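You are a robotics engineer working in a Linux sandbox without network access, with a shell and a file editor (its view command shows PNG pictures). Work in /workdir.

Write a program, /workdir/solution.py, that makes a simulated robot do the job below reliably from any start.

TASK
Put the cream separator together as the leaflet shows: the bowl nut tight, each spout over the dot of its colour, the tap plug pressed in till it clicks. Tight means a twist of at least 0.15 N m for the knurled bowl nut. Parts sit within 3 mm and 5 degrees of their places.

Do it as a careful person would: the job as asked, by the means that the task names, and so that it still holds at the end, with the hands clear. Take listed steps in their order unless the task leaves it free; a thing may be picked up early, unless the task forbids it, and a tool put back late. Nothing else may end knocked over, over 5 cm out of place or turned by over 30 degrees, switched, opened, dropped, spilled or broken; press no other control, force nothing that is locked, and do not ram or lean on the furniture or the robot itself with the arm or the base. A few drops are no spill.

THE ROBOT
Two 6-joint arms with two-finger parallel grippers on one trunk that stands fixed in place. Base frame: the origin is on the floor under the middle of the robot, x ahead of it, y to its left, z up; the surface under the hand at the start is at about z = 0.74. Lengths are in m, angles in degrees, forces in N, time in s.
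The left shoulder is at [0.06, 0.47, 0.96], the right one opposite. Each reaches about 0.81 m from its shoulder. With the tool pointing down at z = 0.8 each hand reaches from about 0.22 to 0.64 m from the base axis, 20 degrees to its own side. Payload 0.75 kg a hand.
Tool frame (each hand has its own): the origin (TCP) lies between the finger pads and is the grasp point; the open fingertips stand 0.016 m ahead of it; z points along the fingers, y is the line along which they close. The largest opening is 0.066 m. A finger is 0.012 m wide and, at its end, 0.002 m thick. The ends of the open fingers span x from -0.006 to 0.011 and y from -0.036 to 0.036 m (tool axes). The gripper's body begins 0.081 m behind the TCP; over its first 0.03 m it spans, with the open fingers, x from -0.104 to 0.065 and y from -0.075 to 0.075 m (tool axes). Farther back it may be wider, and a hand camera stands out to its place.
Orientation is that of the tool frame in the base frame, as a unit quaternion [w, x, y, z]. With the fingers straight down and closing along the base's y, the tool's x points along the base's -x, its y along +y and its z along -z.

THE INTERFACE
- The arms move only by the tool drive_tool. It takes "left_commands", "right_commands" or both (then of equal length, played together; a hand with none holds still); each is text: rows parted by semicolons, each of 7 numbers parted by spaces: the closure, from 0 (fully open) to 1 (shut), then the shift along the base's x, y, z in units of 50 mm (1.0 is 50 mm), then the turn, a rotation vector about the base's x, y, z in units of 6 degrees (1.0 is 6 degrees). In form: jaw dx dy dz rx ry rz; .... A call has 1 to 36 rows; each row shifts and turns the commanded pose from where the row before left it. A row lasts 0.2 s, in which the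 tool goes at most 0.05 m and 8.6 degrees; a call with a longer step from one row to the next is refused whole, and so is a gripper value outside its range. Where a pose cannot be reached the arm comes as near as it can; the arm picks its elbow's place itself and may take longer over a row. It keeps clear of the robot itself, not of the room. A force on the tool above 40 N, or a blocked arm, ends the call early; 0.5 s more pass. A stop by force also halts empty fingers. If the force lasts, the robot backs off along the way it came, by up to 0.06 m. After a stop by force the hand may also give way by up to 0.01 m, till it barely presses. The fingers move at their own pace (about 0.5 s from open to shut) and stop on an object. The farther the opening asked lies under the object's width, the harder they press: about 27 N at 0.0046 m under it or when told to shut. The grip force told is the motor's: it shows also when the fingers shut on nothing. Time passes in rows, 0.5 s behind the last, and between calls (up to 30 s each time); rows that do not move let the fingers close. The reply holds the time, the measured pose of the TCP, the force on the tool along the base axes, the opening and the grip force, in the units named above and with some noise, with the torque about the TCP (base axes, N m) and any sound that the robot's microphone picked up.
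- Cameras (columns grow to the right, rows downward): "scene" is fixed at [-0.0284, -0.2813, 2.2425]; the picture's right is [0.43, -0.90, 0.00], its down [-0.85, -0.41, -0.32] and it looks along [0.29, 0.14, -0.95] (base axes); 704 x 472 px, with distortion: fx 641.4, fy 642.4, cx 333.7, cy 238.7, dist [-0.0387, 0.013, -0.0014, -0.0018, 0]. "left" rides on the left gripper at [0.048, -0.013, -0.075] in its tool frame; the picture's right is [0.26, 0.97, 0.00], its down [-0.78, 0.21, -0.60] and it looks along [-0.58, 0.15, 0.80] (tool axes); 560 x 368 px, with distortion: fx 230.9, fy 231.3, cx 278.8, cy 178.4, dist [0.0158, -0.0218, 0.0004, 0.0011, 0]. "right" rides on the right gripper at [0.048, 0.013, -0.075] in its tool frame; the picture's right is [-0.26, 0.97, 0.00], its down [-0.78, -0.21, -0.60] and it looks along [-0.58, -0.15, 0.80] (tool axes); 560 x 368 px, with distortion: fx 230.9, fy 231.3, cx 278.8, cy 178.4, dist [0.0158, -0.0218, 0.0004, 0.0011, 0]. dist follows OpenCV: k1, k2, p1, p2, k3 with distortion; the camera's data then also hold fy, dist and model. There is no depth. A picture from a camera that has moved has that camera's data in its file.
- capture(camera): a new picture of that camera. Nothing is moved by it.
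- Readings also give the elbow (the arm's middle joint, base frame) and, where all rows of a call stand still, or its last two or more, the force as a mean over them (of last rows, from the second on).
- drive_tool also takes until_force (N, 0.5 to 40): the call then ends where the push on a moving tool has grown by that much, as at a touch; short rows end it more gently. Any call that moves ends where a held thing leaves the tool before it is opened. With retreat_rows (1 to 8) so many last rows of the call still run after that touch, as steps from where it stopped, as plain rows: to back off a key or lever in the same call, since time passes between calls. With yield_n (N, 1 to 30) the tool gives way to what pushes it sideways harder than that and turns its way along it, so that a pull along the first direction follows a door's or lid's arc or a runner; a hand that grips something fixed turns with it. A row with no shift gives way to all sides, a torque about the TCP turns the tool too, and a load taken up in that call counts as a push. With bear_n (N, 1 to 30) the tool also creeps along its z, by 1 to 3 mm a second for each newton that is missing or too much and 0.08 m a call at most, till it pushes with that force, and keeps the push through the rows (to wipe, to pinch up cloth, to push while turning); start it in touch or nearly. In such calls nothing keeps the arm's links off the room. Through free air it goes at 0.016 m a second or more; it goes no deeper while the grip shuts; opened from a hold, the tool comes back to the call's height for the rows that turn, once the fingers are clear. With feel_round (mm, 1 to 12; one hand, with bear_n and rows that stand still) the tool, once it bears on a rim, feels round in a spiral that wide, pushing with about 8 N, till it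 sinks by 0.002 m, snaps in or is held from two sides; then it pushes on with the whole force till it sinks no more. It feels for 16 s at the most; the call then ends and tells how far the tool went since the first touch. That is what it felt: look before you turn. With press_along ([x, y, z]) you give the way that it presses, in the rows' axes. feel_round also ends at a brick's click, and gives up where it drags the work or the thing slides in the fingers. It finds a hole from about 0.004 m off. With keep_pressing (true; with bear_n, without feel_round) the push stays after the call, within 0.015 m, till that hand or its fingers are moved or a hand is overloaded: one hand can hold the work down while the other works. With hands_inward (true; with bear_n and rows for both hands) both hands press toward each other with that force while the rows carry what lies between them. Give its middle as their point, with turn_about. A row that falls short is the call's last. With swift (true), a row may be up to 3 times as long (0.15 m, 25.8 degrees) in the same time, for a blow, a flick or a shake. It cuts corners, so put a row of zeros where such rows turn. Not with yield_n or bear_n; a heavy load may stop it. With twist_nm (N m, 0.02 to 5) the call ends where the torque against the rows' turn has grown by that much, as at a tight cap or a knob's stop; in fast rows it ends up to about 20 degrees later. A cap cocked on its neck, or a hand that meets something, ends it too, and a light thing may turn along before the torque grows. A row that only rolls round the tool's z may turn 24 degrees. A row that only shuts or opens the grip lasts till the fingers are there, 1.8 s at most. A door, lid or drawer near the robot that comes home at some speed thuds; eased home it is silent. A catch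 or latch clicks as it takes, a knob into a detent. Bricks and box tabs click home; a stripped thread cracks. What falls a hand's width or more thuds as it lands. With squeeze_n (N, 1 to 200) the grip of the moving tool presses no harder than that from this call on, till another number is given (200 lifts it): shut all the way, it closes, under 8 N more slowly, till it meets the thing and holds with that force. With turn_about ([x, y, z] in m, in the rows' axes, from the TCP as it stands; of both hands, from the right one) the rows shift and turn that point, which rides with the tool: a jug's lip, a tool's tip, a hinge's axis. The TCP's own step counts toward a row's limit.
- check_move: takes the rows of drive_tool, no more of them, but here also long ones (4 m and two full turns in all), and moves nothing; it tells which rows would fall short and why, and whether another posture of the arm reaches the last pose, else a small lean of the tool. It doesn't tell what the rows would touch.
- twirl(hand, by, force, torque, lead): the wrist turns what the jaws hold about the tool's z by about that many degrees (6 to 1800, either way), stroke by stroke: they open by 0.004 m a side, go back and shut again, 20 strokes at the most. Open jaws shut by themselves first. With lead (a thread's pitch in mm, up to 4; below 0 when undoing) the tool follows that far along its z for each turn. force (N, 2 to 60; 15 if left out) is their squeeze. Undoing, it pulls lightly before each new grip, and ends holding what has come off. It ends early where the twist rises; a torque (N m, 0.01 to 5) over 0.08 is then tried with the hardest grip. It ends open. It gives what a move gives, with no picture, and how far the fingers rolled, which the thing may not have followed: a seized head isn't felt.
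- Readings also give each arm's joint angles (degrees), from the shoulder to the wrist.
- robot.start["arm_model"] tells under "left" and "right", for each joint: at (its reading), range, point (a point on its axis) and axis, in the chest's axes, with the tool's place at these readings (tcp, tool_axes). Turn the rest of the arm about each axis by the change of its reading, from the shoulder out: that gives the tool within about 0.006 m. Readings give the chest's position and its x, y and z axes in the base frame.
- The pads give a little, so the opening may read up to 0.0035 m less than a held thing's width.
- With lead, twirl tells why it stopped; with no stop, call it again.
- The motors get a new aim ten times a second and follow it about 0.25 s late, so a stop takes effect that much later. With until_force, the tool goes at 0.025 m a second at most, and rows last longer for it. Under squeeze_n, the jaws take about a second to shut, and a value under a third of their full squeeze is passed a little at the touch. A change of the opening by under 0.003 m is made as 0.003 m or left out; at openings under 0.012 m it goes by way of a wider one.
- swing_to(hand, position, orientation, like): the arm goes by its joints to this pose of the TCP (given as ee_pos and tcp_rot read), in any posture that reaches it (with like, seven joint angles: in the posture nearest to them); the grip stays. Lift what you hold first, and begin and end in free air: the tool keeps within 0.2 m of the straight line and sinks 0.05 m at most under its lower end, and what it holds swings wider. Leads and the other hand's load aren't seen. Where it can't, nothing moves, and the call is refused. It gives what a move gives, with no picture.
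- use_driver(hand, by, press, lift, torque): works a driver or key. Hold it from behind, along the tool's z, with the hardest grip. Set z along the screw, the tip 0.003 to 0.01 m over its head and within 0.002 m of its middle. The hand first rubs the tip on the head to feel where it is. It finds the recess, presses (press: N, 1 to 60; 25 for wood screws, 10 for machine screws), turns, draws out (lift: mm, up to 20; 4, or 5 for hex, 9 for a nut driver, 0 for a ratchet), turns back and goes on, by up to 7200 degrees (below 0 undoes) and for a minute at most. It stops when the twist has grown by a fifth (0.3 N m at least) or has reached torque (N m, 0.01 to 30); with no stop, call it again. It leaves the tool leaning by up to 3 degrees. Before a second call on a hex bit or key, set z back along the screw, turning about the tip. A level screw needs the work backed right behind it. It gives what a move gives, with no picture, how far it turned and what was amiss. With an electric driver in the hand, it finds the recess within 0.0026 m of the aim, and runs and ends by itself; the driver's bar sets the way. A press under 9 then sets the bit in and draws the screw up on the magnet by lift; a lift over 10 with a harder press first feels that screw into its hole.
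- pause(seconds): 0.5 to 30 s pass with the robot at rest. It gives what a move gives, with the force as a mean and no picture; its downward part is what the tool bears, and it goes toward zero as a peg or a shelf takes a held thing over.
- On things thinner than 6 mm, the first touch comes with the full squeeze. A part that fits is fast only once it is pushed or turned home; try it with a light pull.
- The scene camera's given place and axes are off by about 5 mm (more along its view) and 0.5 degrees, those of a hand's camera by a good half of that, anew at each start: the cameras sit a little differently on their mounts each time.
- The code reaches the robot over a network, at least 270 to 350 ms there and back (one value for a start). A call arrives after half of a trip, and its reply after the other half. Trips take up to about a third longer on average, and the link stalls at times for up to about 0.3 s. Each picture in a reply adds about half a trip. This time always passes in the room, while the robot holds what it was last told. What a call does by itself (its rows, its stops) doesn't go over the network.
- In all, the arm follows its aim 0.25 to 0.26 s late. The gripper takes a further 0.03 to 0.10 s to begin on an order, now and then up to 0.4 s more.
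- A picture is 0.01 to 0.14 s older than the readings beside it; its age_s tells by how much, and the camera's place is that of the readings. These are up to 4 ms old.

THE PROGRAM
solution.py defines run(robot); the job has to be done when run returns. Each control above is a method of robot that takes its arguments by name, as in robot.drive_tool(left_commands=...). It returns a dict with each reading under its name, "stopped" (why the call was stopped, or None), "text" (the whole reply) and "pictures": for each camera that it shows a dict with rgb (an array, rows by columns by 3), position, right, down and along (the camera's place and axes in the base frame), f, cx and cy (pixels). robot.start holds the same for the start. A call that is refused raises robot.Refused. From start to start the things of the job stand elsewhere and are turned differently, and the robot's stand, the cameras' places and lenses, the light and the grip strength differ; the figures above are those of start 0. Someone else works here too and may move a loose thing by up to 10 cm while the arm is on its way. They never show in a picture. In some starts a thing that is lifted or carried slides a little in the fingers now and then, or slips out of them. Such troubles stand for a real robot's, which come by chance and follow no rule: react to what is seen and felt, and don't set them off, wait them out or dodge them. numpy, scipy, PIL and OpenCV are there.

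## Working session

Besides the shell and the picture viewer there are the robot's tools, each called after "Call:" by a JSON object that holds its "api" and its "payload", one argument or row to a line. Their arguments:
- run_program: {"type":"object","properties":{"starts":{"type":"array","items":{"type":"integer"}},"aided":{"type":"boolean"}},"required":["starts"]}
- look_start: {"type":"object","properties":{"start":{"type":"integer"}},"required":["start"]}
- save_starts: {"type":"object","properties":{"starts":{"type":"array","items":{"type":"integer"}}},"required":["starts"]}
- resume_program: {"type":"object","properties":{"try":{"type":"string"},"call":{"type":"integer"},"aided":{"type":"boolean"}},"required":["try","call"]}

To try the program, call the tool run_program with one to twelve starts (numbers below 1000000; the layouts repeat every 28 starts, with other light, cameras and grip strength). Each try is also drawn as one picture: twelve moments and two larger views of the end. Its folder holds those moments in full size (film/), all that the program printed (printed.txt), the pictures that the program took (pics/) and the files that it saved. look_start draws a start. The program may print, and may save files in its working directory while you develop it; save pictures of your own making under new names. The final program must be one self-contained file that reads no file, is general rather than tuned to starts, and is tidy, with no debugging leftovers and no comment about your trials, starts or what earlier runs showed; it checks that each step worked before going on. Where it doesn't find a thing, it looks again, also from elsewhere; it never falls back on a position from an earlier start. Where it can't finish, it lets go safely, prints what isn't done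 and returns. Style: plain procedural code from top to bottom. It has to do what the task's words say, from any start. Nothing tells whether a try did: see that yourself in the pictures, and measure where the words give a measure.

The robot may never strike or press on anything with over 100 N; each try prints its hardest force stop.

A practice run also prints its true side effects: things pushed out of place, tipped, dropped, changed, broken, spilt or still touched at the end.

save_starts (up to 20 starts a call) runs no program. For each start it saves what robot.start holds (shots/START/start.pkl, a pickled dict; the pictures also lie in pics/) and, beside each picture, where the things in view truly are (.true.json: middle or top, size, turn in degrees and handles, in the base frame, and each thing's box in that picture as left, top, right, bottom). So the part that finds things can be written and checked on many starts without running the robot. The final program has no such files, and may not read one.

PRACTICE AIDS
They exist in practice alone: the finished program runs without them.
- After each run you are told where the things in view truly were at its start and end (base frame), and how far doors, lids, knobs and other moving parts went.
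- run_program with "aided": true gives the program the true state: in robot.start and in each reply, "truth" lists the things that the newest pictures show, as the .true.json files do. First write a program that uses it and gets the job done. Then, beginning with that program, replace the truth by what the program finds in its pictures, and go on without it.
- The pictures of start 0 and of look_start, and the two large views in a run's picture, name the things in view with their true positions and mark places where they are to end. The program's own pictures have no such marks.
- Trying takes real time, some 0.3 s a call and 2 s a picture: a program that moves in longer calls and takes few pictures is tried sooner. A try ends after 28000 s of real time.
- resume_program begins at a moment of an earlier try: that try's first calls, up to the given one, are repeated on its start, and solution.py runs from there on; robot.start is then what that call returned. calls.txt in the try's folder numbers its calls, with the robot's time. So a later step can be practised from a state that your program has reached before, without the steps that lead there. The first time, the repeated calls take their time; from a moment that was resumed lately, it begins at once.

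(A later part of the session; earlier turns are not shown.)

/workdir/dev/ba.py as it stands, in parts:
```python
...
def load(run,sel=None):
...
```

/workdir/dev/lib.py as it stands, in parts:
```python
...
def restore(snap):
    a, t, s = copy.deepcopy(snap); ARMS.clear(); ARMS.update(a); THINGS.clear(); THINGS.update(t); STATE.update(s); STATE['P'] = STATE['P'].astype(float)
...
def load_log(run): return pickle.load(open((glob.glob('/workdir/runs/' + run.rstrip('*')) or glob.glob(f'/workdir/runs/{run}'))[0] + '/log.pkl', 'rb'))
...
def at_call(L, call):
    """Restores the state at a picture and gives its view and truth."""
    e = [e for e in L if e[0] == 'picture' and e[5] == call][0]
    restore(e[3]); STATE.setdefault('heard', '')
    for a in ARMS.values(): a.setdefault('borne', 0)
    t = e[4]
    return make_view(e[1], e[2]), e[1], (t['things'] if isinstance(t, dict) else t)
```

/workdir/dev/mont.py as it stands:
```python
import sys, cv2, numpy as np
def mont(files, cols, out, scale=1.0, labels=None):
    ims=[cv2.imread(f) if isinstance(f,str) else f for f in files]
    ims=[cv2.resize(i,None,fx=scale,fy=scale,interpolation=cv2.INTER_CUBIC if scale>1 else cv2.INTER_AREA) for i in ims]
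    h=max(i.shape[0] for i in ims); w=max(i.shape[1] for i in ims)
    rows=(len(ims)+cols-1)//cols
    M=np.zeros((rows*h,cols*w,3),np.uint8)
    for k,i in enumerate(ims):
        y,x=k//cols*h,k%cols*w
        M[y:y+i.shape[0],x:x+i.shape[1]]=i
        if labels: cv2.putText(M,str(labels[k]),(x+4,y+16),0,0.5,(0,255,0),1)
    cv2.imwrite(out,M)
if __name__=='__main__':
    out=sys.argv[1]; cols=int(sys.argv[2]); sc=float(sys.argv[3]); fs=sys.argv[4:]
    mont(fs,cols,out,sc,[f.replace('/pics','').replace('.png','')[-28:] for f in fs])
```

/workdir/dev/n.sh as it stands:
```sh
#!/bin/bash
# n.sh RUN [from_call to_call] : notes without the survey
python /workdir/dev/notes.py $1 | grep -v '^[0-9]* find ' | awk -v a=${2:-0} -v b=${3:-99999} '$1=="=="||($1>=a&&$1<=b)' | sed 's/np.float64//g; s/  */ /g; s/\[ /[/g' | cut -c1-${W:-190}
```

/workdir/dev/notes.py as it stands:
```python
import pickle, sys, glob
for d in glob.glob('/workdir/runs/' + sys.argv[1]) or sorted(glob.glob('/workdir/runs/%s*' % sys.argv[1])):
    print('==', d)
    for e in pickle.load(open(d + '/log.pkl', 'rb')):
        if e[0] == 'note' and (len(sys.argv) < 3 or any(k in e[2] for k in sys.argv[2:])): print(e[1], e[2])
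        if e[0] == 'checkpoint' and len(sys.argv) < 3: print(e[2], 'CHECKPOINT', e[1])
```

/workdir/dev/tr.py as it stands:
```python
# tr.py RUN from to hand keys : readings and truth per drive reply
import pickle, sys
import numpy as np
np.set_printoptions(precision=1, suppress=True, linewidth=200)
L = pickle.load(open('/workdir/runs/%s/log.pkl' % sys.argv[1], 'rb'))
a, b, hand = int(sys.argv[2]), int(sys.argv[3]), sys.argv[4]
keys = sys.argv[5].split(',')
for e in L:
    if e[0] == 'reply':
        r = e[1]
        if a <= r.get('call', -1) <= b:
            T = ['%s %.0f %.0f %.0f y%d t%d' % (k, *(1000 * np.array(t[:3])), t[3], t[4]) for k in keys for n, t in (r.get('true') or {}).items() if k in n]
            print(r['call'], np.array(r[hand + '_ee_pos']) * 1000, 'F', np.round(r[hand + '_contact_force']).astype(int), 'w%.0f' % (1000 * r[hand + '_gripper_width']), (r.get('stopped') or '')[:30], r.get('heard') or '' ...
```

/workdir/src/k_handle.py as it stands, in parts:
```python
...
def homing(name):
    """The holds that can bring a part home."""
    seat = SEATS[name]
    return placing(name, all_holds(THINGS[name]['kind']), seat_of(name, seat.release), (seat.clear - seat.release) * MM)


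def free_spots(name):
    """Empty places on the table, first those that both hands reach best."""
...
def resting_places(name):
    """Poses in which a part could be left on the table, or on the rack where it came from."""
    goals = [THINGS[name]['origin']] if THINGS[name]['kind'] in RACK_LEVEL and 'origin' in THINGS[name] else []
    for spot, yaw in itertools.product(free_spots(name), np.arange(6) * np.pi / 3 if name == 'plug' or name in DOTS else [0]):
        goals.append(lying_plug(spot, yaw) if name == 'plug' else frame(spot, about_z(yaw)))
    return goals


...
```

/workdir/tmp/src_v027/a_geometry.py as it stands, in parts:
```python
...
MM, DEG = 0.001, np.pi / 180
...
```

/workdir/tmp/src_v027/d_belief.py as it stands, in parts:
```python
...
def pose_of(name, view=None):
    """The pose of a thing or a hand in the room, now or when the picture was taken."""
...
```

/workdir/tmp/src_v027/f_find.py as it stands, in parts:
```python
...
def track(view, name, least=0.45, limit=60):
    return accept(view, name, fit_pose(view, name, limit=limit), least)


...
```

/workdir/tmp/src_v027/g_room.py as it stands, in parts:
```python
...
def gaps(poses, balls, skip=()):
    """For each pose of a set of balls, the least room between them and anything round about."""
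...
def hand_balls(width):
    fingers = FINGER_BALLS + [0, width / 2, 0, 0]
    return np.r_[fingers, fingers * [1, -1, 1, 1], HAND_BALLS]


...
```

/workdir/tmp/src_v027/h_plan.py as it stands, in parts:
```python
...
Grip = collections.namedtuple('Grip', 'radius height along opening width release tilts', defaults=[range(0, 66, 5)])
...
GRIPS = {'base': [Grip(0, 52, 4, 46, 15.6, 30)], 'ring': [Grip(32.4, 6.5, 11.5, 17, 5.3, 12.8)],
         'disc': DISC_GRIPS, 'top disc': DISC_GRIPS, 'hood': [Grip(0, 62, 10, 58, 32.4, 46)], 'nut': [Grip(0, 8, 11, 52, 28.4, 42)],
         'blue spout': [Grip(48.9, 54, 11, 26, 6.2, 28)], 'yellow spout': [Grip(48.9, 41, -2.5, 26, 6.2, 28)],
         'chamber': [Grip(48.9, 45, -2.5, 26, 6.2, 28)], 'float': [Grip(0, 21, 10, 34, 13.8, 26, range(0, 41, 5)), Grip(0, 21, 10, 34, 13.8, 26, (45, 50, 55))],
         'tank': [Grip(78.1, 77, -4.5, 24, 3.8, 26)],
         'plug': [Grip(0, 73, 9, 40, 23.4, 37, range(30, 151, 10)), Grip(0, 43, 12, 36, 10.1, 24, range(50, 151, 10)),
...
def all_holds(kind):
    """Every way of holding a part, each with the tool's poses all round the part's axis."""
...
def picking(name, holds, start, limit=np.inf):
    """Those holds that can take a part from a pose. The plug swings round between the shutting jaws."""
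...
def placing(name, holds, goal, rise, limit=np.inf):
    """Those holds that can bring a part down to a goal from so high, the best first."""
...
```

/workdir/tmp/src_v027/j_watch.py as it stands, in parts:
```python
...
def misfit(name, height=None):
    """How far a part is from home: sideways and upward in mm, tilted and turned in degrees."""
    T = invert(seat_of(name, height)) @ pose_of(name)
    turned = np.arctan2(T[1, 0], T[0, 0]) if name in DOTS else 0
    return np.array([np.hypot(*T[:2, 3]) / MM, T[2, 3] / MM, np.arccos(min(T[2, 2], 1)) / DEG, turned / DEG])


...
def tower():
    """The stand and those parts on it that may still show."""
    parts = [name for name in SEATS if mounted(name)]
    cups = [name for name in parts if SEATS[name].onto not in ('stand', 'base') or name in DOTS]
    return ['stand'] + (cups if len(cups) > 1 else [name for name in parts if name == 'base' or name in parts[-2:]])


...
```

View /workdir/tmp/m.png

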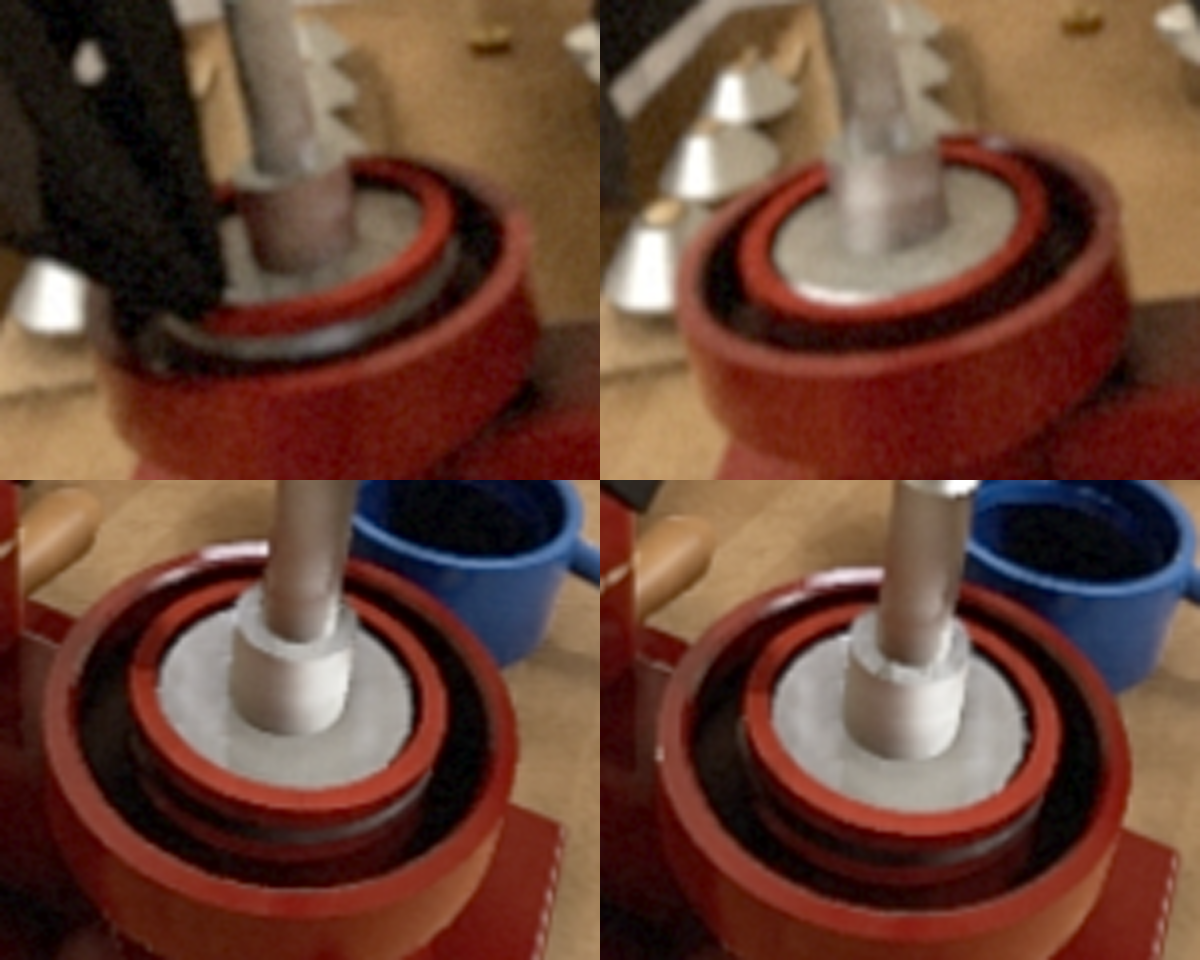

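```bash
cd /workdir; cat > dev/t55.py <<'E'
exec(open('/workdir/dev/lib.py').read())
L = load_log('028_start41')
for c in (83, 89):
    view, hand, truth = at_call(L, c)
    [track(view, n) for n in tower()]
    print(misfit('ring').round(1))
    H = homing('ring'); print(len(H), [(h['hand'][0], h['tilt']) for h in H][:40])
    for g in [GRIPS['ring'][0], Grip(32.4, 6.5, 13, 17, 5.3, 12.8), Grip(32.4, 6.5, 14, 15, 5.3, 12.8)]:
        GRIPS['ring'] = [g]
        P = picking('ring', homing('ring'), pose_of('ring')); print(g.along, [(h['hand'][0], h['tilt'], round(h['cost'], 1)) for h in P[:4]])
    GRIPS['ring'] = [Grip(32.4, 6.5, 11.5, 17, 5.3, 12.8)]
    h = H[0]; print(np.round(gaps([pose_of('ring') @ T for T in h['poses']], hand_balls(0.017), ['ring']) / MM, 1))
L = load_log('028_start36')
e = [e for e in L if e[0] == 'checkpoint'][-1]; print(e[1]); restore(e[3])
print(pose_of('float')[:3, 3], pose_of('stand')[:3, 3])
H = homing('float'); print('homing', [(h['hand'][0], h['tilt'], round(h['cost'], 1)) for h in H][:8])
P = picking('float', all_holds('float'), pose_of('float')); print('pick', [(h['hand'][0], h['tilt'], round(h['cost'], 1)) for h in P][:8])
print(np.round(np.array(free_spots('float'))[:, :2] * 1000).astype(int).tolist())
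for g in resting_places('float'):
    a = picking('float', H, g); b = placing('float', P, g, 0.05)
    if a or b: print((g[:2, 3] * 1000).round(), a and round(a[0]['cost'], 1), b and round(b[0]['cost'], 1), end=' | ')
E
OMP_NUM_THREADS=1 python dev/t55.py; W=150 dev/n.sh 028_start36 540 640 | grep -E 'gone|found|search|float' | head
```

```text
[1.  1.7 3.1 0. ]
50 [('l', 45), ('l', 50), ('r', 45), ('r', 50), ('l', 45), ('l', 40), ('l', 40), ('r', 45), ('r', 50), ('l', 55), ('l', 55), ('r', 55), ('l', 50), ('r', 55), ('r', 40), ('l', 60), ('r', 60), ('l', 60), ('r', 60), ('r', 65), ('r', 65), ('l', 65), ('l', 65), ('r', 40), ('r', -40), ('l', -40), ('r', -40), ('r', -45), ('l', -40), ('r', -45), ('l', -45), ('l', -45), ('r', -50), ('r', -35), ('r', -50), ('l', -50), ('r', -35), ('l', -35), ('l', -50), ('l', -35)]
11.5 [('r', -40, np.float64(8.0)), ('r', -45, np.float64(8.2)), ('l', -40, np.float64(8.3)), ('l', -45, np.float64(8.4))]
13 [('l', 45, np.float64(4.5)), ('r', 45, np.float64(5.0)), ('r', 40, np.float64(5.4)), ('l', 40, np.float64(5.6))]
14 [('l', 45, np.float64(4.3)), ('l', 45, np.float64(4.4)), ('r', 45, np.float64(4.5)), ('r', 45, np.float64(4.7))]
[ -4.5  -4.5  -3.5  -3.5  -3.5  -3.5  -3.5  -3.5  -3.5  -5.  -11.4 -11.3  -9.9  -3.5  -3.5  -3.5  -3.5  -3.5  -3.5  -3.5  -4.5  -4.5  -4.5  -4.5]
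[0.6 0.6 3.1 0. ]
50 [('l', 45), ('l', 50), ('r', 45), ('r', 50), ('l', 45), ('l', 40), ('l', 40), ('r', 45), ('r', 50), ('l', 55), ('l', 55), ('r', 55), ('l', 50), ('r', 55), ('r', 40), ('l', 60), ('r', 60), ('l', 60), ('r', 60), ('r', 65), ('r', 65), ('l', 65), ('l', 65), ('r', 40), ('r', -40), ('l', -40), ('r', -40), ('r', -45), ('l', -40), ('r', -45), ('l', -45), ('l', -45), ('r', -50), ('r', -35), ('r', -50), ('l', -50), ('r', -35), ('l', -35), ('l', -50), ('l', -35)]
11.5 []
13 [('r', -40, np.float64(7.6)), ('r', -40, np.float64(7.8)), ('r', -45, np.float64(7.8)), ('r', -45, np.float64(7.9))]
14 [('r', -40, np.float64(7.0)), ('r', -40, np.float64(7.2)), ('r', -45, np.float64(7.2)), ('r', -45, np.float64(7.3))]
[ -5.5  -5.5  -5.5  -4.5  -4.5  -4.5  -4.5  -4.5  -4.5  -4.5 -12.9 -12.7 -11.3  -4.5  -4.5  -4.5  -4.5  -4.5  -4.5  -5.5  -5.5  -5.5  -5.5  -5.5]
17 fit the chamber
[0.6158 0.2983 0.7402] [ 0.4595 -0.156   0.7401]
homing [('r', 20, np.float64(0.4)), ('r', 15, np.float64(0.5)), ('r', 25, np.float64(0.5)), ('r', 10, np.float64(0.6)), ('r', 30, np.float64(0.6)), ('r', 5, np.float64(0.9)), ('r', 35, np.float64(1.1)), ('r', 0, np.float64(1.3))]
pick [('l', 25, np.float64(0.3)), ('l', 30, np.float64(0.4)), ('l', 20, np.float64(0.4)), ('l', 35, np.float64(0.5)), ('l', 15, np.float64(0.5)), ('l', 40, np.float64(0.7)), ('l', 10, np.float64(0.7)), ('l', 5, np.float64(1.1))]
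[[570, 0], [550, 60], [630, 0], [310, -240], [610, 60], [550, 120], [670, -40], [530, 180], [350, -280], [610, 120], [310, -320], [590, 180], [410, -300], [530, 240], [650, 160], [470, -300], [310, -380], [590, 240], [530, -300], [650, 220], [450, -360], [310, -440], [510, -360], [590, -320], [670, -260], [650, -320], [490, -420], [570, -380], [350, -480], [310, -520], [630, -380], [550, -440], [490, -480], [390, -520], [610, -440], [450, -520], [670, -420], [650, -480], [670, -540]]
[570.   0.] [] 1.4 | [550.  60.] [] 0.8 | [ 310. -240.] 1.0 [] | [610.  60.] [] 1.3 | [550. 120.] [] 0.7 | [530. 180.] [] 0.6 | [ 350. -280.] 1.1 [] | [610. 120.] [] 0.9 | [ 310. -320.] 1.0 [] | [590. 180.] [] 0.7 | [ 410. -300.] 1.3 [] | [530. 240.] [] 0.6 | [650. 160.] [] 1.1 | [ 470. -300.] 0.7 [] | [ 310. -380.] 1.1 [] | [590. 240.] [] 0.7 | [ 530. -300.] 0.7 [] | [650. 220.] [] 0.9 | [ 450. -360.] 0.8 [] | [ 310. -440.] 1.1 [] | [ 510. -360.] 0.7 [] | [ 590. -320.] 0.7 [] | [ 670. -260.] 1.3 [] | [ 650. -320.] 0.9 [] | [ 490. -420.] 0.7 [] | [ 570. -380.] 0.7 [] | [ 350. -480.] 1.0 [] | [ 310. -520.] 1.1 [] | [ 630. -380.] 0.8 [] | [ 550. -440.] 0.7 [] | [ 490. -480.] 0.7 [] | [ 390. -520.] 0.9 [] | [ 610. -440.] 0.7 [] | [ 450. -520.] 0.8 [] | [ 670. -420.] 0.9 [] | [ 650. -480.] 0.8 [] | [ 670. -540.] 2.1 [] | 638 TROUBLE fit_part ('float',) no hand can bring it home 
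```

```bash
cd /workdir; W=160 dev/n.sh 028_start31 | awk '/plan plug/{p=1} p' | head -32; c=$(dev/n.sh 028_start31 | awk '/plan plug/{print $1; exit}'); python dev/tr.py 028_start31 $((c+9)) $((c+40)) right 'plug,tank,skim,cream' | cut -c1-210 | sed 's/ 10[0-9]\.[0-9]*//' | head -24
```

```text
575 plan plug right -50 2.42
579 plug ways [0.69, 0.38]
579 take look plug 0.68 [-1.6 4.7 0.1 0.3 0.5 1.9]
581 plug ways [0.67, 0.28]
581 take look plug 0.68 [0.2 -0. 0.1 -0. -0.1 -0.1]
583 closed [0.9 0.1 0.3] after [0.7 0.3 0.5] width 22.40 33.30
583 draw out [-26. 15. 0.]
587 sight plug 0.71 moved [-0.5 -0. -0.7 -3.2 -0.3 2.7] [None, 0.91, None, None, None, None] w 22.40
589 sight plug 0.60 moved [-1.1 -0.3 1.9 0.6 0.1 -1. ] [None, None, None, None, None, 0.85] w 22.40
589 post left 6 8
591 watch l plug 0.47 [None, None, 0.91, None, None, 0.81] [0.7 82.1 0.5 0. ] [0.6 82.7 0.5 0. ]
594 sight plug 0.56 moved [0.6 -0. -0.2 0.1 0.1 0.3] [None, None, None, None, None, 0.91] w 22.40
595 watch l plug 0.51 [None, None, 0.9, None, None, 0.79] [1.5 20.2 0.3 0. ] [1. 21.9 0.6 0. ]
596 down to 10.00 [-0.6 1.2 10. ] [2.8, 0.9, 5.7]
597 down to 3.50 [0.7 2.8 9.1] [4.3, 1.3, 12.3]
598 watch l plug 0.54 [None, None, 0.92, None, None, 0.69] [2.9 9.1 1.1 0. ] [1.7 9.9 0.1 0. ]
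600 watch l plug 0.61 [None, None, 0.9, None, None, 0.75] [1.2 17. 0.2 0. ] [1.2 17.6 0.8 0. ]
601 down to 9.00 [0.7 0.3 10.1] [2.1, 0.4, 5.6]
602 down to 3.50 [2.3 0.1 6. ] [3.4, 1.1, 7.9]
603 watch l plug 0.61 [None, None, None, None, None, None] [2.3 6. 0.3 0. ] [3.1 5.7 1.1 0. ]
605 watch l plug 0.60 [None, None, 0.7, None, None, 0.77] [1. 17.4 0.3 0. ] [0.5 17.3 0.5 0. ]
606 down to 8.00 [1.2 0.5 9.7] [3.9, 0.1, 8.1]
607 down to 3.50 [0.4 0.8 5.1] [3.4, 0.6, 5.2]
608 watch l plug 0.49 [None, None, 0.68, None, None, None] [0.9 5.1 0.3 0. ] [0.5 5.4 0.6 0. ]
611 inspect l plug None [None, None, 0.87, None, None, 0.77] [5.9 0.1 1.1 0. ]
611 post right 5 7
613 inspect r plug None [None, 0.82, 0.86, None, None, 0.7] [6.1 0.1 1.1 0. ]
613 TROUBLE fit_part ('plug',) it does not sit right 
618 inspect l tank 0.78 [None, None, 0.86, None, None] [1.8 0.4 0.1 0. ]
619 inspect l plug None [None, None, 0.88, None, None, 0.78] [0.3 0.1 0.1 0. ]
620 inspect r plug None [None, 0.86, 0.88, None, None, 0.76] [0.2 -0. 0.1 0. ]
622 search plug right [270. -250. 1000.]
584 [325.4 -22.8 774.8] F [ 2  4 -5] w22   | plug 352 -38 748 y-24 t85; tank 405 -99 951 y113 t0; skim 388 -73 829 y123 t0; cream 382 -122 879 y-135 t0
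585 [299.8  -6.1 776.6] F [ -4 -16   3] w22   | plug 326 -21 749 y-26 t85; tank 405 -99 951 y113 t0; skim 388 -73 829 y123 t0; cream 382 -122 879 y-135 t0
586 [298.3  -4.8 827.1] F [ 0 -3 -7] w22   | plug 325 -20 800 y-27 t85; tank 405 -99 951 y113 t0; skim 388 -73 829 y123 t0; cream 382 -122 879 y-135 t0
588 [ 404.8 -107.2 1124.5] F [2 1 5] w22   | plug 406 -100 1053 y-90 t1; tank 405 -99 951 y113 t0; skim 388 -73 829 y123 t0; cream 382 -122 879 y-135 t0
590 [ 404.7 -107.  1122.1] F [-1  0  3] w22   | plug 405 -100 1050 y-90 t1; tank 405 -99 951 y113 t0; skim 388 -73 829 y123 t0; cream 382 -122 879 y-135 t0
592 [ 405.2 -106.5 1120.2] F [-12  -6  -7] w22   | plug 406 -99 1048 y-90 t1; tank 405 -99 951 y113 t0; skim 388 -73 829 y123 t0; cream 382 -122 879 y-135 t0
593 [ 405.  -106.3 1059.4] F [2 1 5] w22   | plug 406 -99 987 y-90 t0; tank 405 -99 951 y113 t0; skim 388 -73 829 y123 t0; cream 382 -122 879 y-135 t0
596 [ 403.8 -105.4 1048. ] F [3 1 6] w22   | plug 405 -98 976 y-90 t1; tank 405 -99 951 y113 t0; skim 388 -73 829 y123 t0; cream 382 -122 879 y-135 t0
597 [ 405.3 -104.8 1046.9] F [ 4  1 12] w22   | plug 407 -98 975 y-91 t1; tank 405 -99 951 y113 t0; skim 388 -73 829 y123 t0; cream 382 -122 879 y-135 t0
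599 [ 403.  -106.1 1054. ] F [ 0  1 -8] w22   | plug 404 -99 982 y-90 t1; tank 405 -99 951 y113 t0; skim 388 -73 829 y123 t0; cream 382 -122 879 y-135 t0
601 [ 404.3 -105.5 1046.4] F [2 0 6] w22   | plug 405 -98 975 y-90 t0; tank 405 -99 951 y113 t0; skim 388 -73 829 y123 t0; cream 382 -122 879 y-135 t0
602 [ 405.5 -105.6 1042.3] F [3 1 8] w22   | plug 407 -98 971 y-91 t1; tank 408 -98 946 y100 t5; skim 395 -70 829 y108 t0; cream 375 -119 878 y-149 t5
604 [ 402.8 -104.5 1053.8] F [-1  0 -7] w22   | plug 404 -97 982 y-90 t1; tank 406 -99 951 y100 t0; skim 395 -70 829 y108 t0; cream 378 -117 879 y-148 t0
606 [ 404.8 -105.1 1046.2] F [4 0 8] w22   | plug 406 -98 975 y-91 t1; tank 406 -99 951 y100 t0; skim 395 -70 829 y108 t0; cream 378 -117 879 y-148 t0
607 [ 404.3 -104.6 1041.6] F [3 1 5] w23   | plug 404 -96 978 y-85 t3; tank 406 -102 951 y101 t0; skim 391 -71 829 y116 t0; cream 380 -121 879 y-142 t0
609 [ 404.  -104.5 1039.7] F [3 0 5] w37   | plug 408 -96 975 y-85 t8; tank 406 -102 951 y101 t0; skim 391 -71 829 y116 t0; cream 380 -121 879 y-142 t0
610 [ 404.4 -144.3 1069.9] F [11  7  0] w37   | plug 413 -135 964 y-117 t68; tank 406 -102 951 y101 t0; skim 391 -71 829 y116 t0; cream 380 -121 879 y-142 t0
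612 [ 327.8 -174.1 1096.4] F [-4 -4 -1] w66   | plug 413 -135 964 y-117 t68; tank 406 -102 951 y101 t0; skim 391 -71 829 y116 t0; cream 380 -121 879 y-142 t0
```

```bash
cd /workdir; cat > dev/t56.py <<'E'
# stack disturbances by step
import sys, glob, pickle, numpy as np
for d in sorted(glob.glob('/workdir/runs/%s_*' % sys.argv[1])):
    L = pickle.load(open(d + '/log.pkl', 'rb')); last = {}; out = []; step = ''; sub = ''
    for e in L:
        if e[0] == 'note':
            w = e[2].split()
            if w[0] == 'plan': step = w[1][:4]; sub = ''
            if w[0] == 'press': step = 'PRESS'
            if w[:2] == ['turn', 'spout']: step = 'TURN' + w[2][0]
            if w[0] == 'take' and w[1] == 'off': step = 'off' + w[2][:4]
            if w[0] == 'DONE': step = 'after'
        if e[0] == 'reply' and e[1].get('true'):
            ev = []
            for k, s in (('skim milk spout', 'b'), ('cream spout', 'y'), ('milk tank', 't')):
                t = e[1]['true'].get(k)
                if t and k in last and abs(t[2] - last[k][2]) < 0.012 and t[2] < {'b': 0.833, 'y': 0.884, 't': 0.956}[s] and t[2] > {'b': 0.82, 'y': 0.87, 't': 0.93}[s]:
                    dy = (t[3] - last[k][3] + 180) % 360 - 180
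                    if s != 't' and abs(dy) >= 3 and step != 'TURN' + s: ev.append('%s%+d' % (s, dy))
                    if t[4] >= 3 > last[k][4]: ev.append('%s^%d' % (s, t[4]))
                if t: last[k] = t
            if ev: out.append('%d %s %s' % (e[1]['call'], step, ','.join(ev)))
    print(d[-2:], ' | '.join(out)[:420])
E
python dev/t56.py 027; echo; python dev/t56.py 028
```

```text
28 421 plug b-15,y-14 | 436 PRESS b+11,y+14 | 454 TURNb y+3
32 
33 
36 
38 
41 
46 
51 321 yell b-26 | 331 TURNb y+27 | 344 TURNy b-5,y^7 | 365 yell y-6 | 388 TURNb y+5
52 378 cham b+7,y-10 | 473 TURNb y-3
53 
54 
55 453 PRESS b^3,y^3,t^3 | 461 PRESS b+63,y+82 | 495 offtank y+7

29 643 plug b+29,y+28 | 670 TURNb y-23 | 672 TURNb y-5
31 571 tank y-10 | 602 plug b-15,y-14,y^5,t^5 | 607 plug b+8,y+6
33 477 blue b-3 | 585 tank y-4
34 
36 615 TURNy b-4
37 
39 618 tank b+14,y+13 | 669 TURNb y-13 | 671 TURNb y-3 | 792 offtank y+4
41 
44 
47 
51 
55 612 tank y-3 | 647 PRESS b-16,y-20 | 672 offtank b+21,y+16 | 737 TURNb y-4 | 756 TURNy b+26,y^11 | 819 yell y+5 | 890 TURNb y-24 | 906 TURNy b+3
```

```bash
cd /workdir; t() { python dev/tr.py $1 $2 $3 $4 $5 | cut -c1-200 | sed 's/  */ /g'; }; W=130 dev/n.sh 028_start55 640 652; t 028_start55 642 651 right plug,tank,skim,cream; echo; W=130 dev/n.sh 028_start39 612 624;  t 028_start39 612 622 right tank,chamb,skim,cream; echo;  W=130 dev/n.sh 028_start31 566 574;  t 028_start31 566 573 right tank,chamb,skim,cream
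```

```text
== /workdir/runs/028_start55
642 press 5 [-1.4 -1.3 -0.4] [5.6, 4.1, 6.9] None 
643 press 9 [-2.2 -0.8 -0.6] [1.2, -0.4, 5.5] None 
644 press 13 [-3.5 -0.9 -0.5] [-2.1, -3.1, 4.2] None 
645 press 17 [-0.5 -0.4 -1.5] [-0.9, -1.1, 5.9] None snap
648 inspect l tank 0.67 [None, None, 0.57, None, None, None] [3.6 4.3 15.4 0. ]
648 post right 5 8
650 inspect r tank 0.79 [None, None, None, 0.47, None, None] [2.6 4.2 15.5 0. ]
650 TROUBLE press_plug () a cup has jumped out of its seat 
642 [ 402.6 -148.7 1064.4] F [6 4 7] w0 | plug 403 -152 964 y-110 t1; tank 404 -151 951 y-114 t0; skim 385 -125 829 y127 t0; cream 386 -175 879 y-128 t0
643 [ 401.9 -148.2 1064.1] F [1 0 6] w0 | plug 403 -152 964 y-110 t2; tank 404 -151 951 y-114 t0; skim 385 -125 829 y127 t0; cream 386 -175 879 y-128 t0
644 [ 400.7 -148.4 1064.3] F [-2 -3 4] w0 | plug 403 -152 964 y-110 t3; tank 404 -151 951 y-114 t0; skim 385 -125 829 y127 t0; cream 386 -175 879 y-128 t0
645 [ 403.7 -147.8 1063.2] F [-1 -1 6] w0 snap | plug 404 -151 963 y-110 t0; tank 404 -151 951 y-114 t0; skim 385 -125 829 y127 t0; cream 386 -175 879 y-128 t0
646 [ 403.9 -147.6 1063.4] F [1 2 0] w0 | plug 404 -151 963 y-110 t0; tank 404 -151 951 y-114 t0; skim 385 -125 829 y127 t0; cream 386 -175 879 y-128 t0
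647 [ 403.7 -148.7 1093.5] F [ -8 -10 -8] w0 | plug 395 -155 963 y169 t15; tank 398 -154 925 y166 t15; skim 393 -119 829 y111 t0; cream 378 -166 879 y-148 t0
649 [ 316.5 -212. 1091.6] F [ 0 -2 2] w66 | plug 395 -155 963 y169 t15; tank 398 -154 925 y166 t15; skim 393 -119 829 y111 t0; cream 378 -166 879 y-148 t0

== /workdir/runs/028_start39
612 sight tank 0.69 moved [0.4 0. 0.3 -0.3 0. -0.2] [None, None, None, 0.48, None] w 3.30
612 post left 1 5
614 watch l tank 0.75 [None, None, 0.87, 0.75, 0.75] [3. 30.5 0.6 0. ] [2.7 31.6 1. 0. ]
616 sight tank 0.69 moved [0.1 -0.1 0.1 -0.1 0.2 -0.4] [None, None, None, None, None] w 3.30
617 watch l tank 0.70 [None, None, 0.86, 0.84, None] [0.8 11.9 0.2 0. ] [1. 11.8 0.1 0. ]
618 down to 4.00 [-1.8 0.6 3.1] [0.1, -1.1, 0.4]
619 watch l tank 0.79 [None, None, 0.73, 0.87, None] [1.9 3.1 0.2 0. ] [1.1 4.3 0.5 0. ]
622 inspect l tank 0.78 [None, None, 0.74, 0.74, None] [0.4 0.6 0.1 0. ]
622 DONE fit the tank [('skim milk ', [0.381, -0.079], [0.829, 0.887], 138.0, 0), ('cream spou', [0.394, -0.13], [0.879, 0.921], -
622 CHECKPOINT 19 fit the tank
622 plan plug right 50 1.11
624 plug ways [0.59, 0.38]
624 take look plug 0.59 [0.5 -4.2 0.3 1.9 1.1 0.6]
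613 [ 333.8 -76.2 1052.5] F [-4 -6 -4] w3 | tank 409 -100 981 y95 t1; chamb 406 -100 913 y-141 t0; skim 387 -74 829 y124 t0; cream 387 -127 879 y-123 t0
615 [ 329.9 -77. 1031.8] F [10 12 2] w3 | tank 406 -101 963 y95 t0; chamb 406 -100 913 y-141 t0; skim 387 -74 829 y124 t0; cream 387 -127 879 y-123 t0
618 [ 327.4 -75.8 1023.8] F [ 0 -1 0] w3 | tank 404 -99 954 y96 t0; chamb 405 -99 913 y-129 t0; skim 381 -79 829 y138 t0; cream 394 -130 879 y-110 t0
620 [ 327.6 -75.5 1023.3] F [2 4 4] w26 | tank 404 -100 951 y96 t0; chamb 404 -99 913 y-129 t0; skim 381 -79 829 y138 t0; cream 394 -130 879 y-110 t0
621 [ 328.4 -76. 1071.4] F [ 0 -1 -7] w26 | tank 404 -100 951 y96 t0; chamb 404 -99 913 y-129 t0; skim 381 -79 829 y138 t0; cream 394 -130 879 y-110 t0

== /workdir/runs/028_start31
567 watch l tank 0.76 [None, None, 0.9, 0.78, 0.78] [0.7 28.4 0.7 0. ] [0.7 28.1 0.8 0. ]
569 sight tank 0.81 moved [0. -0. 0. 0. 0. -0.] [None, None, None, None, None] w 3.10
570 watch l tank 0.76 [None, None, 0.9, 0.82, None] [0.5 11.2 0.4 0. ] [0.7 11.5 0.4 0. ]
571 down to 4.00 [-0.6 0.6 2.9] [1.5, 1.3, 3.9]
572 watch l tank 0.82 [None, None, 0.7, 0.88, None] [0.9 2.9 0.2 0. ] [0.6 3. 0.1 0. ]
566 [ 330.3 -81.3 1052.4] F [-3 -3 -2] w3 | tank 405 -100 978 y112 t1; chamb 405 -101 913 y-25 t0; skim 387 -74 829 y125 t0; cream 387 -127 879 y-125 t0
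568 [ 330.3 -82. 1035.6] F [ 8 11 2] w3 | tank 405 -100 962 y112 t0; chamb 405 -101 913 y-25 t0; skim 387 -74 829 y125 t0; cream 387 -127 879 y-125 t0
571 [ 329.1 -81.4 1026.1] F [2 1 4] w3 | tank 405 -99 954 y113 t0; chamb 405 -99 913 y-39 t0; skim 388 -73 829 y123 t0; cream 382 -122 879 y-135 t0
573 [ 329.1 -81.8 1025.3] F [-2 -3 0] w26 | tank 405 -99 951 y113 t0; chamb 405 -99 913 y-39 t0; skim 388 -73 829 y123 t0; cream 382 -122 879 y-135 t0
```

```bash
cd /workdir; t() { python dev/tr.py $1 $2 $3 $4 $5 | cut -c1-200 | sed 's/  */ /g'; }; W=130 dev/n.sh 028_start39 664 690 | head -20; t 028_start39 666 682 left tank,chamb,skim,cream; echo; W=130 dev/n.sh 028_start55 750 765 | head -12; t 028_start55 752 762 right tank,chamb,skim,cream
```

```text
== /workdir/runs/028_start39
665 pipe r yellow spout 0.00 0.75 (0.69, 56, 32.9)
665 turned yellow spout [0.6 0.2 0.2 14.3]
665 turn spout blue spout left 12.73 -0.66 3.81 2.57
667 pipe l blue spout 2.00 0.78 (0.79, 74, 57.9)
667 turned blue spout [0.6 0. 0.2 13.3]
670 pipe l blue spout 0.00 0.37 (0.78, 88, 75.8)
670 turned blue spout [0.8 0.1 0.2 3.8]
672 pipe l blue spout 0.00 0.39 (0.79, 88, 78.9)
672 turned blue spout [0.4 0.2 0.4 -0.1]
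674 post left 7 7
676 inspect l tank None [None, None, 0.78, None, None, None] [0.1 -0. 0.2 0. ]
677 inspect r tank None [0.52, 0.88, 0.45, None, None, None] [0.1 -0. 0.2 0. ]
677 TROUBLE set_spouts () a cup has jumped out of its seat 
682 inspect l tank None [None, None, 0.79, None, None, None] [0.1 0. 0.2 0. ]
683 inspect r tank None [0.52, 0.9, 0.49, None, None, None] [0.1 -0. 0.2 0. ]
683 post left 2 10
685 pipe l blue spout 0.00 0.81 (0.76, 71, 44.6)
685 turned blue spout [0.4 -0.4 0.6 -0.9]
685 inspect l blue spout 0.76 [0.66, 0.76, None, None, None] [0.4 -0.4 0.6 -0.9]
666 [279.6 -19.1 893.8] F [1 0 3] w40 | tank 405 -99 951 y96 t0; chamb 404 -99 913 y-129 t0; skim 381 -79 829 y138 t0; cream 394 -130 879 y-110 t0
668 [311.9 -30.8 866.1] F [-5 13 3] w40 | tank 405 -99 951 y96 t0; chamb 404 -99 913 y-129 t0; skim 381 -79 829 y138 t0; cream 394 -130 879 y-110 t0
669 [333.7 -9.8 870.9] F [ 4 -14 -5] w40 | tank 393 -142 899 y74 t47; chamb 405 -103 879 y-168 t47; skim 386 -75 829 y129 t0; cream 388 -129 878 y-123 t0
671 [339.9 -6.1 872.6] F [ 4 -13 -7] w40 | tank 392 -141 899 y69 t45; chamb 405 -103 880 y-171 t45; skim 387 -74 829 y126 t0; cream 387 -128 878 y-126 t1
673 [339.1 -5.4 872.4] F [-4 11 3] w40 | tank 391 -140 899 y68 t45; chamb 405 -103 880 y-172 t45; skim 387 -74 829 y125 t0; cream 386 -127 878 y-127 t1
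674 [309.8 13.6 902. ] F [ 6 -12 -5] w40 | tank 393 -140 897 y67 t45; chamb 405 -103 880 y-172 t45; skim 387 -74 829 y125 t0; cream 386 -128 879 y-127 t0
675 [ 293.1 -58.5 1105. ] F [-1 0 3] w66 | tank 393 -140 897 y67 t45; chamb 405 -103 880 y-172 t45; skim 387 -74 829 y125 t0; cream 386 -128 879 y-127 t0
680 [ 294.3 -58.7 1103. ] F [ 5 -13 8] w66 | tank 393 -140 897 y67 t45; chamb 405 -103 880 y-172 t45; skim 387 -74 829 y125 t0; cream 386 -128 879 y-127 t0
681 [ 294.3 -58.6 1102.7] F [ 3 -12 7] w66 | tank 393 -140 897 y67 t45; chamb 405 -103 880 y-172 t45; skim 387 -74 829 y125 t0; cream 386 -128 879 y-127 t0

== /workdir/runs/028_start55
750 pipe r yellow spout 0.00 0.79 (0.8, 53, 41.6)
750 turned yellow spout [0.4 0.3 0.6 -11.4]
750 turn spout yellow spout right -11.35 0.00 -3.81 2.54
752 pipe r yellow spout 0.00 0.79 (0.89, 69, 62.4)
752 turned yellow spout [0.4 0.2 0.6 -11.3]
755 pipe r yellow spout -2.00 0.76 (0.78, 87, 66.8)
755 turned yellow spout [1.1 0.1 0.5 -2.5]
757 pipe r yellow spout 0.00 0.41 (0.18, 97, 13.9)
759 post left 3 6
761 inspect l tank 0.67 [None, None, 0.51, None, None, None] [9. 2.3 11.4 0. ]
761 post right 5 8
753 [ 325.7 -220. 898.2] F [-7 -6 3] w40 | tank 404 -149 951 y146 t0; chamb 406 -148 913 y-161 t0; skim 387 -123 829 y125 t0; cream 382 -171 879 y-137 t0
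754 [ 345.9 -238.4 896.2] F [-11 -2 1] w40 | tank 405 -150 951 y154 t0; chamb 406 -150 913 y-153 t0; skim 387 -123 829 y126 t0; cream 387 -175 879 y-128 t0
756 [ 350.8 -240.6 896.1] F [-9 0 2] w40 | tank 419 -152 939 y174 t11; chamb 407 -150 904 y-137 t11; skim 377 -135 829 y152 t0; cream 390 -179 873 y-109 t11
758 [ 347.4 -239.3 895.9] F [12 1 -5] w40 | tank 419 -152 938 y173 t11; chamb 408 -150 904 y-138 t11; skim 378 -135 829 y151 t0; cream 389 -179 873 y-110 t11
759 [ 343.2 -273.8 924.7] F [ 9 3 -5] w40 | tank 419 -152 938 y172 t11; chamb 408 -151 903 y-139 t11; skim 378 -135 829 y151 t0; cream 389 -179 873 y-111 t11
760 [ 342.7 -274.1 924.8] F [ 8 2 -6] w40 | tank 419 -152 938 y172 t11; chamb 408 -151 903 y-139 t11; skim 378 -135 829 y151 t0; cream 389 -179 873 y-111 t11
762 [ 319.3 -213.6 1089.7] F [-6 -7 -6] w66 | tank 419 -152 938 y172 t11; chamb 408 -151 903 y-139 t11; skim 378 -135 829 y151 t0; cream 389 -179 873 y-111 t11
```

```bash
cd /workdir
cat > dev/t57.py <<'E'
# est minus true at 'down to', per part
import sys, glob, pickle, numpy as np, collections
N = {'plug': ('tap plug', 'milk tank', 12), 'tank': ('milk tank', 'float chamber', 38), 'chamber': ('float chamber', 'cream spout', 34), 'yellow': ('cream spout', 'skim milk spout', 50)}
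R = collections.defaultdict(list)
for d in sorted(sum((glob.glob('/workdir/runs/%s_*' % r) for r in sys.argv[1].split(',')), [])):
    L = pickle.load(open(d + '/log.pkl', 'rb')); part = None
    for e in L:
        if e[0] == 'reply': T = e[1].get('true') or {}
        if e[0] == 'note' and e[2].startswith('plan '): part = e[2].split()[1]
        if e[0] == 'note' and e[2].startswith('down to') and part in N and N[part][0] in T and N[part][1] in T:
            est = np.array(e[2].split('[')[1].split(']')[0].split(), float); a, b = T[N[part][0]], T[N[part][1]]
            def c(t, n):
                off = 0.0321 if 'skim' in n or 'cream' in n else 0
                return np.array([t[0] - off * np.cos(np.radians(t[3])), t[1] - off * np.sin(np.radians(t[3])), t[2]]) * 1000
            true = c(a, N[part][0]) - c(b, N[part][1]) - [0, 0, N[part][2]]
            R[part].append(np.r_[est - true, est, float(e[2].split()[2])])
            if part == 'plug' and 'v' in sys.argv: print(d[-2:], e[1], e[2].split()[2], est, true.round(0), a[4])
np.set_printoptions(precision=2, suppress=True)
for p, r in R.items():
    r = np.array(r); print(p, len(r), 'err mean', r[:, :3].mean(0), 'sd', r[:, :3].std(0), 'est xy rms', np.sqrt((r[:, 3:5] ** 2).mean(0)), 'z lag', (r[:, 5] - r[:, 6]).mean().round(2), (r[:, 5] - r[:, 6]).std().round(2))
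E
python dev/t57.py 027,028 v
```

```text
36 542 10.00 [ 0.   0.6 11.3] [-1.  0. 11.] 1
36 543 3.50 [-0.6  0.1  2.6] [-1.  0.  2.] 1
38 442 10.00 [-0.3  1.2 11.3] [-1.  0. 11.] 3
38 443 3.50 [-0.3 -0.3  4.3] [-1. -1.  4.] 2
41 433 10.00 [ 0.6 -0.  11.7] [ 1.  0. 12.] 2
41 434 3.50 [0.6 0.  3.9] [0. 0. 4.] 1
46 394 10.00 [ 0.5  0.8 11.2] [ 1.  2. 11.] 2
46 395 3.50 [ 0.5 -0.1  5.7] [0. 2. 6.] 2
51 502 10.00 [ 0.1  1.5 11.3] [ 0.  1. 11.] 1
51 503 3.50 [ 3.   2.  10.8] [ 1.  0. 11.] 1
51 507 10.00 [ 0.4  0.6 10.8] [1. 1. 9.] 2
51 508 3.50 [ 0.  -0.3  3.3] [1. 1. 2.] 2
54 452 10.00 [-0.9  1.6 12. ] [ 0.  2. 12.] 1
54 453 3.50 [-0.2 -0.3  4.8] [-1.  0.  5.] 0
55 437 10.00 [ 0.1  0.9 11.5] [-1.  0. 11.] 1
55 438 3.50 [-0.1  0.3  4.5] [-1.  0.  4.] 1
31 596 10.00 [-0.6  1.2 10. ] [ 0.  1. 13.] 1
31 597 3.50 [0.7 2.8 9.1] [ 2.  1. 12.] 1
31 601 9.00 [ 0.7  0.3 10.1] [ 0.  1. 12.] 0
31 602 3.50 [2.3 0.1 6. ] [-1.  0. 13.] 1
31 606 8.00 [1.2 0.5 9.7] [ 0.  1. 12.] 1
31 607 3.50 [0.4 0.8 5.1] [-2.  6. 15.] 3
37 597 10.00 [ 0.5 -0.6 11.9] [ 1.  0. 12.] 1
37 598 3.50 [-0.6  0.1  3.2] [-1. -1.  3.] 1
51 616 10.00 [ 0.3  0.1 11.8] [ 1.  0. 12.] 1
51 617 3.50 [0.2 0.9 3.7] [0. 0. 4.] 0
55 632 10.00 [-0.1  1.7 11.7] [-1.  1. 12.] 1
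55 633 3.50 [-0.5 -0.1  3.9] [0. 0. 4.] 0
yellow 25 err mean [-0.19 -0.14  0.94] sd [0.74 0.5  0.69] est xy rms [0.73 0.53] z lag 0.42 0.81
chamber 24 err mean [ 0.09 -0.3   0.37] sd [0.62 0.61 0.64] est xy rms [0.53 0.67] z lag 0.29 0.93
tank 25 err mean [-0.01 -0.43  0.28] sd [0.75 0.69 0.62] est xy rms [0.77 0.76] z lag -0.4 1.56
plug 28 err mean [ 0.39 -0.06 -0.81] sd [1.04 1.33 2.4 ] est xy rms [0.87 0.98] z lag 1.47 1.61
```

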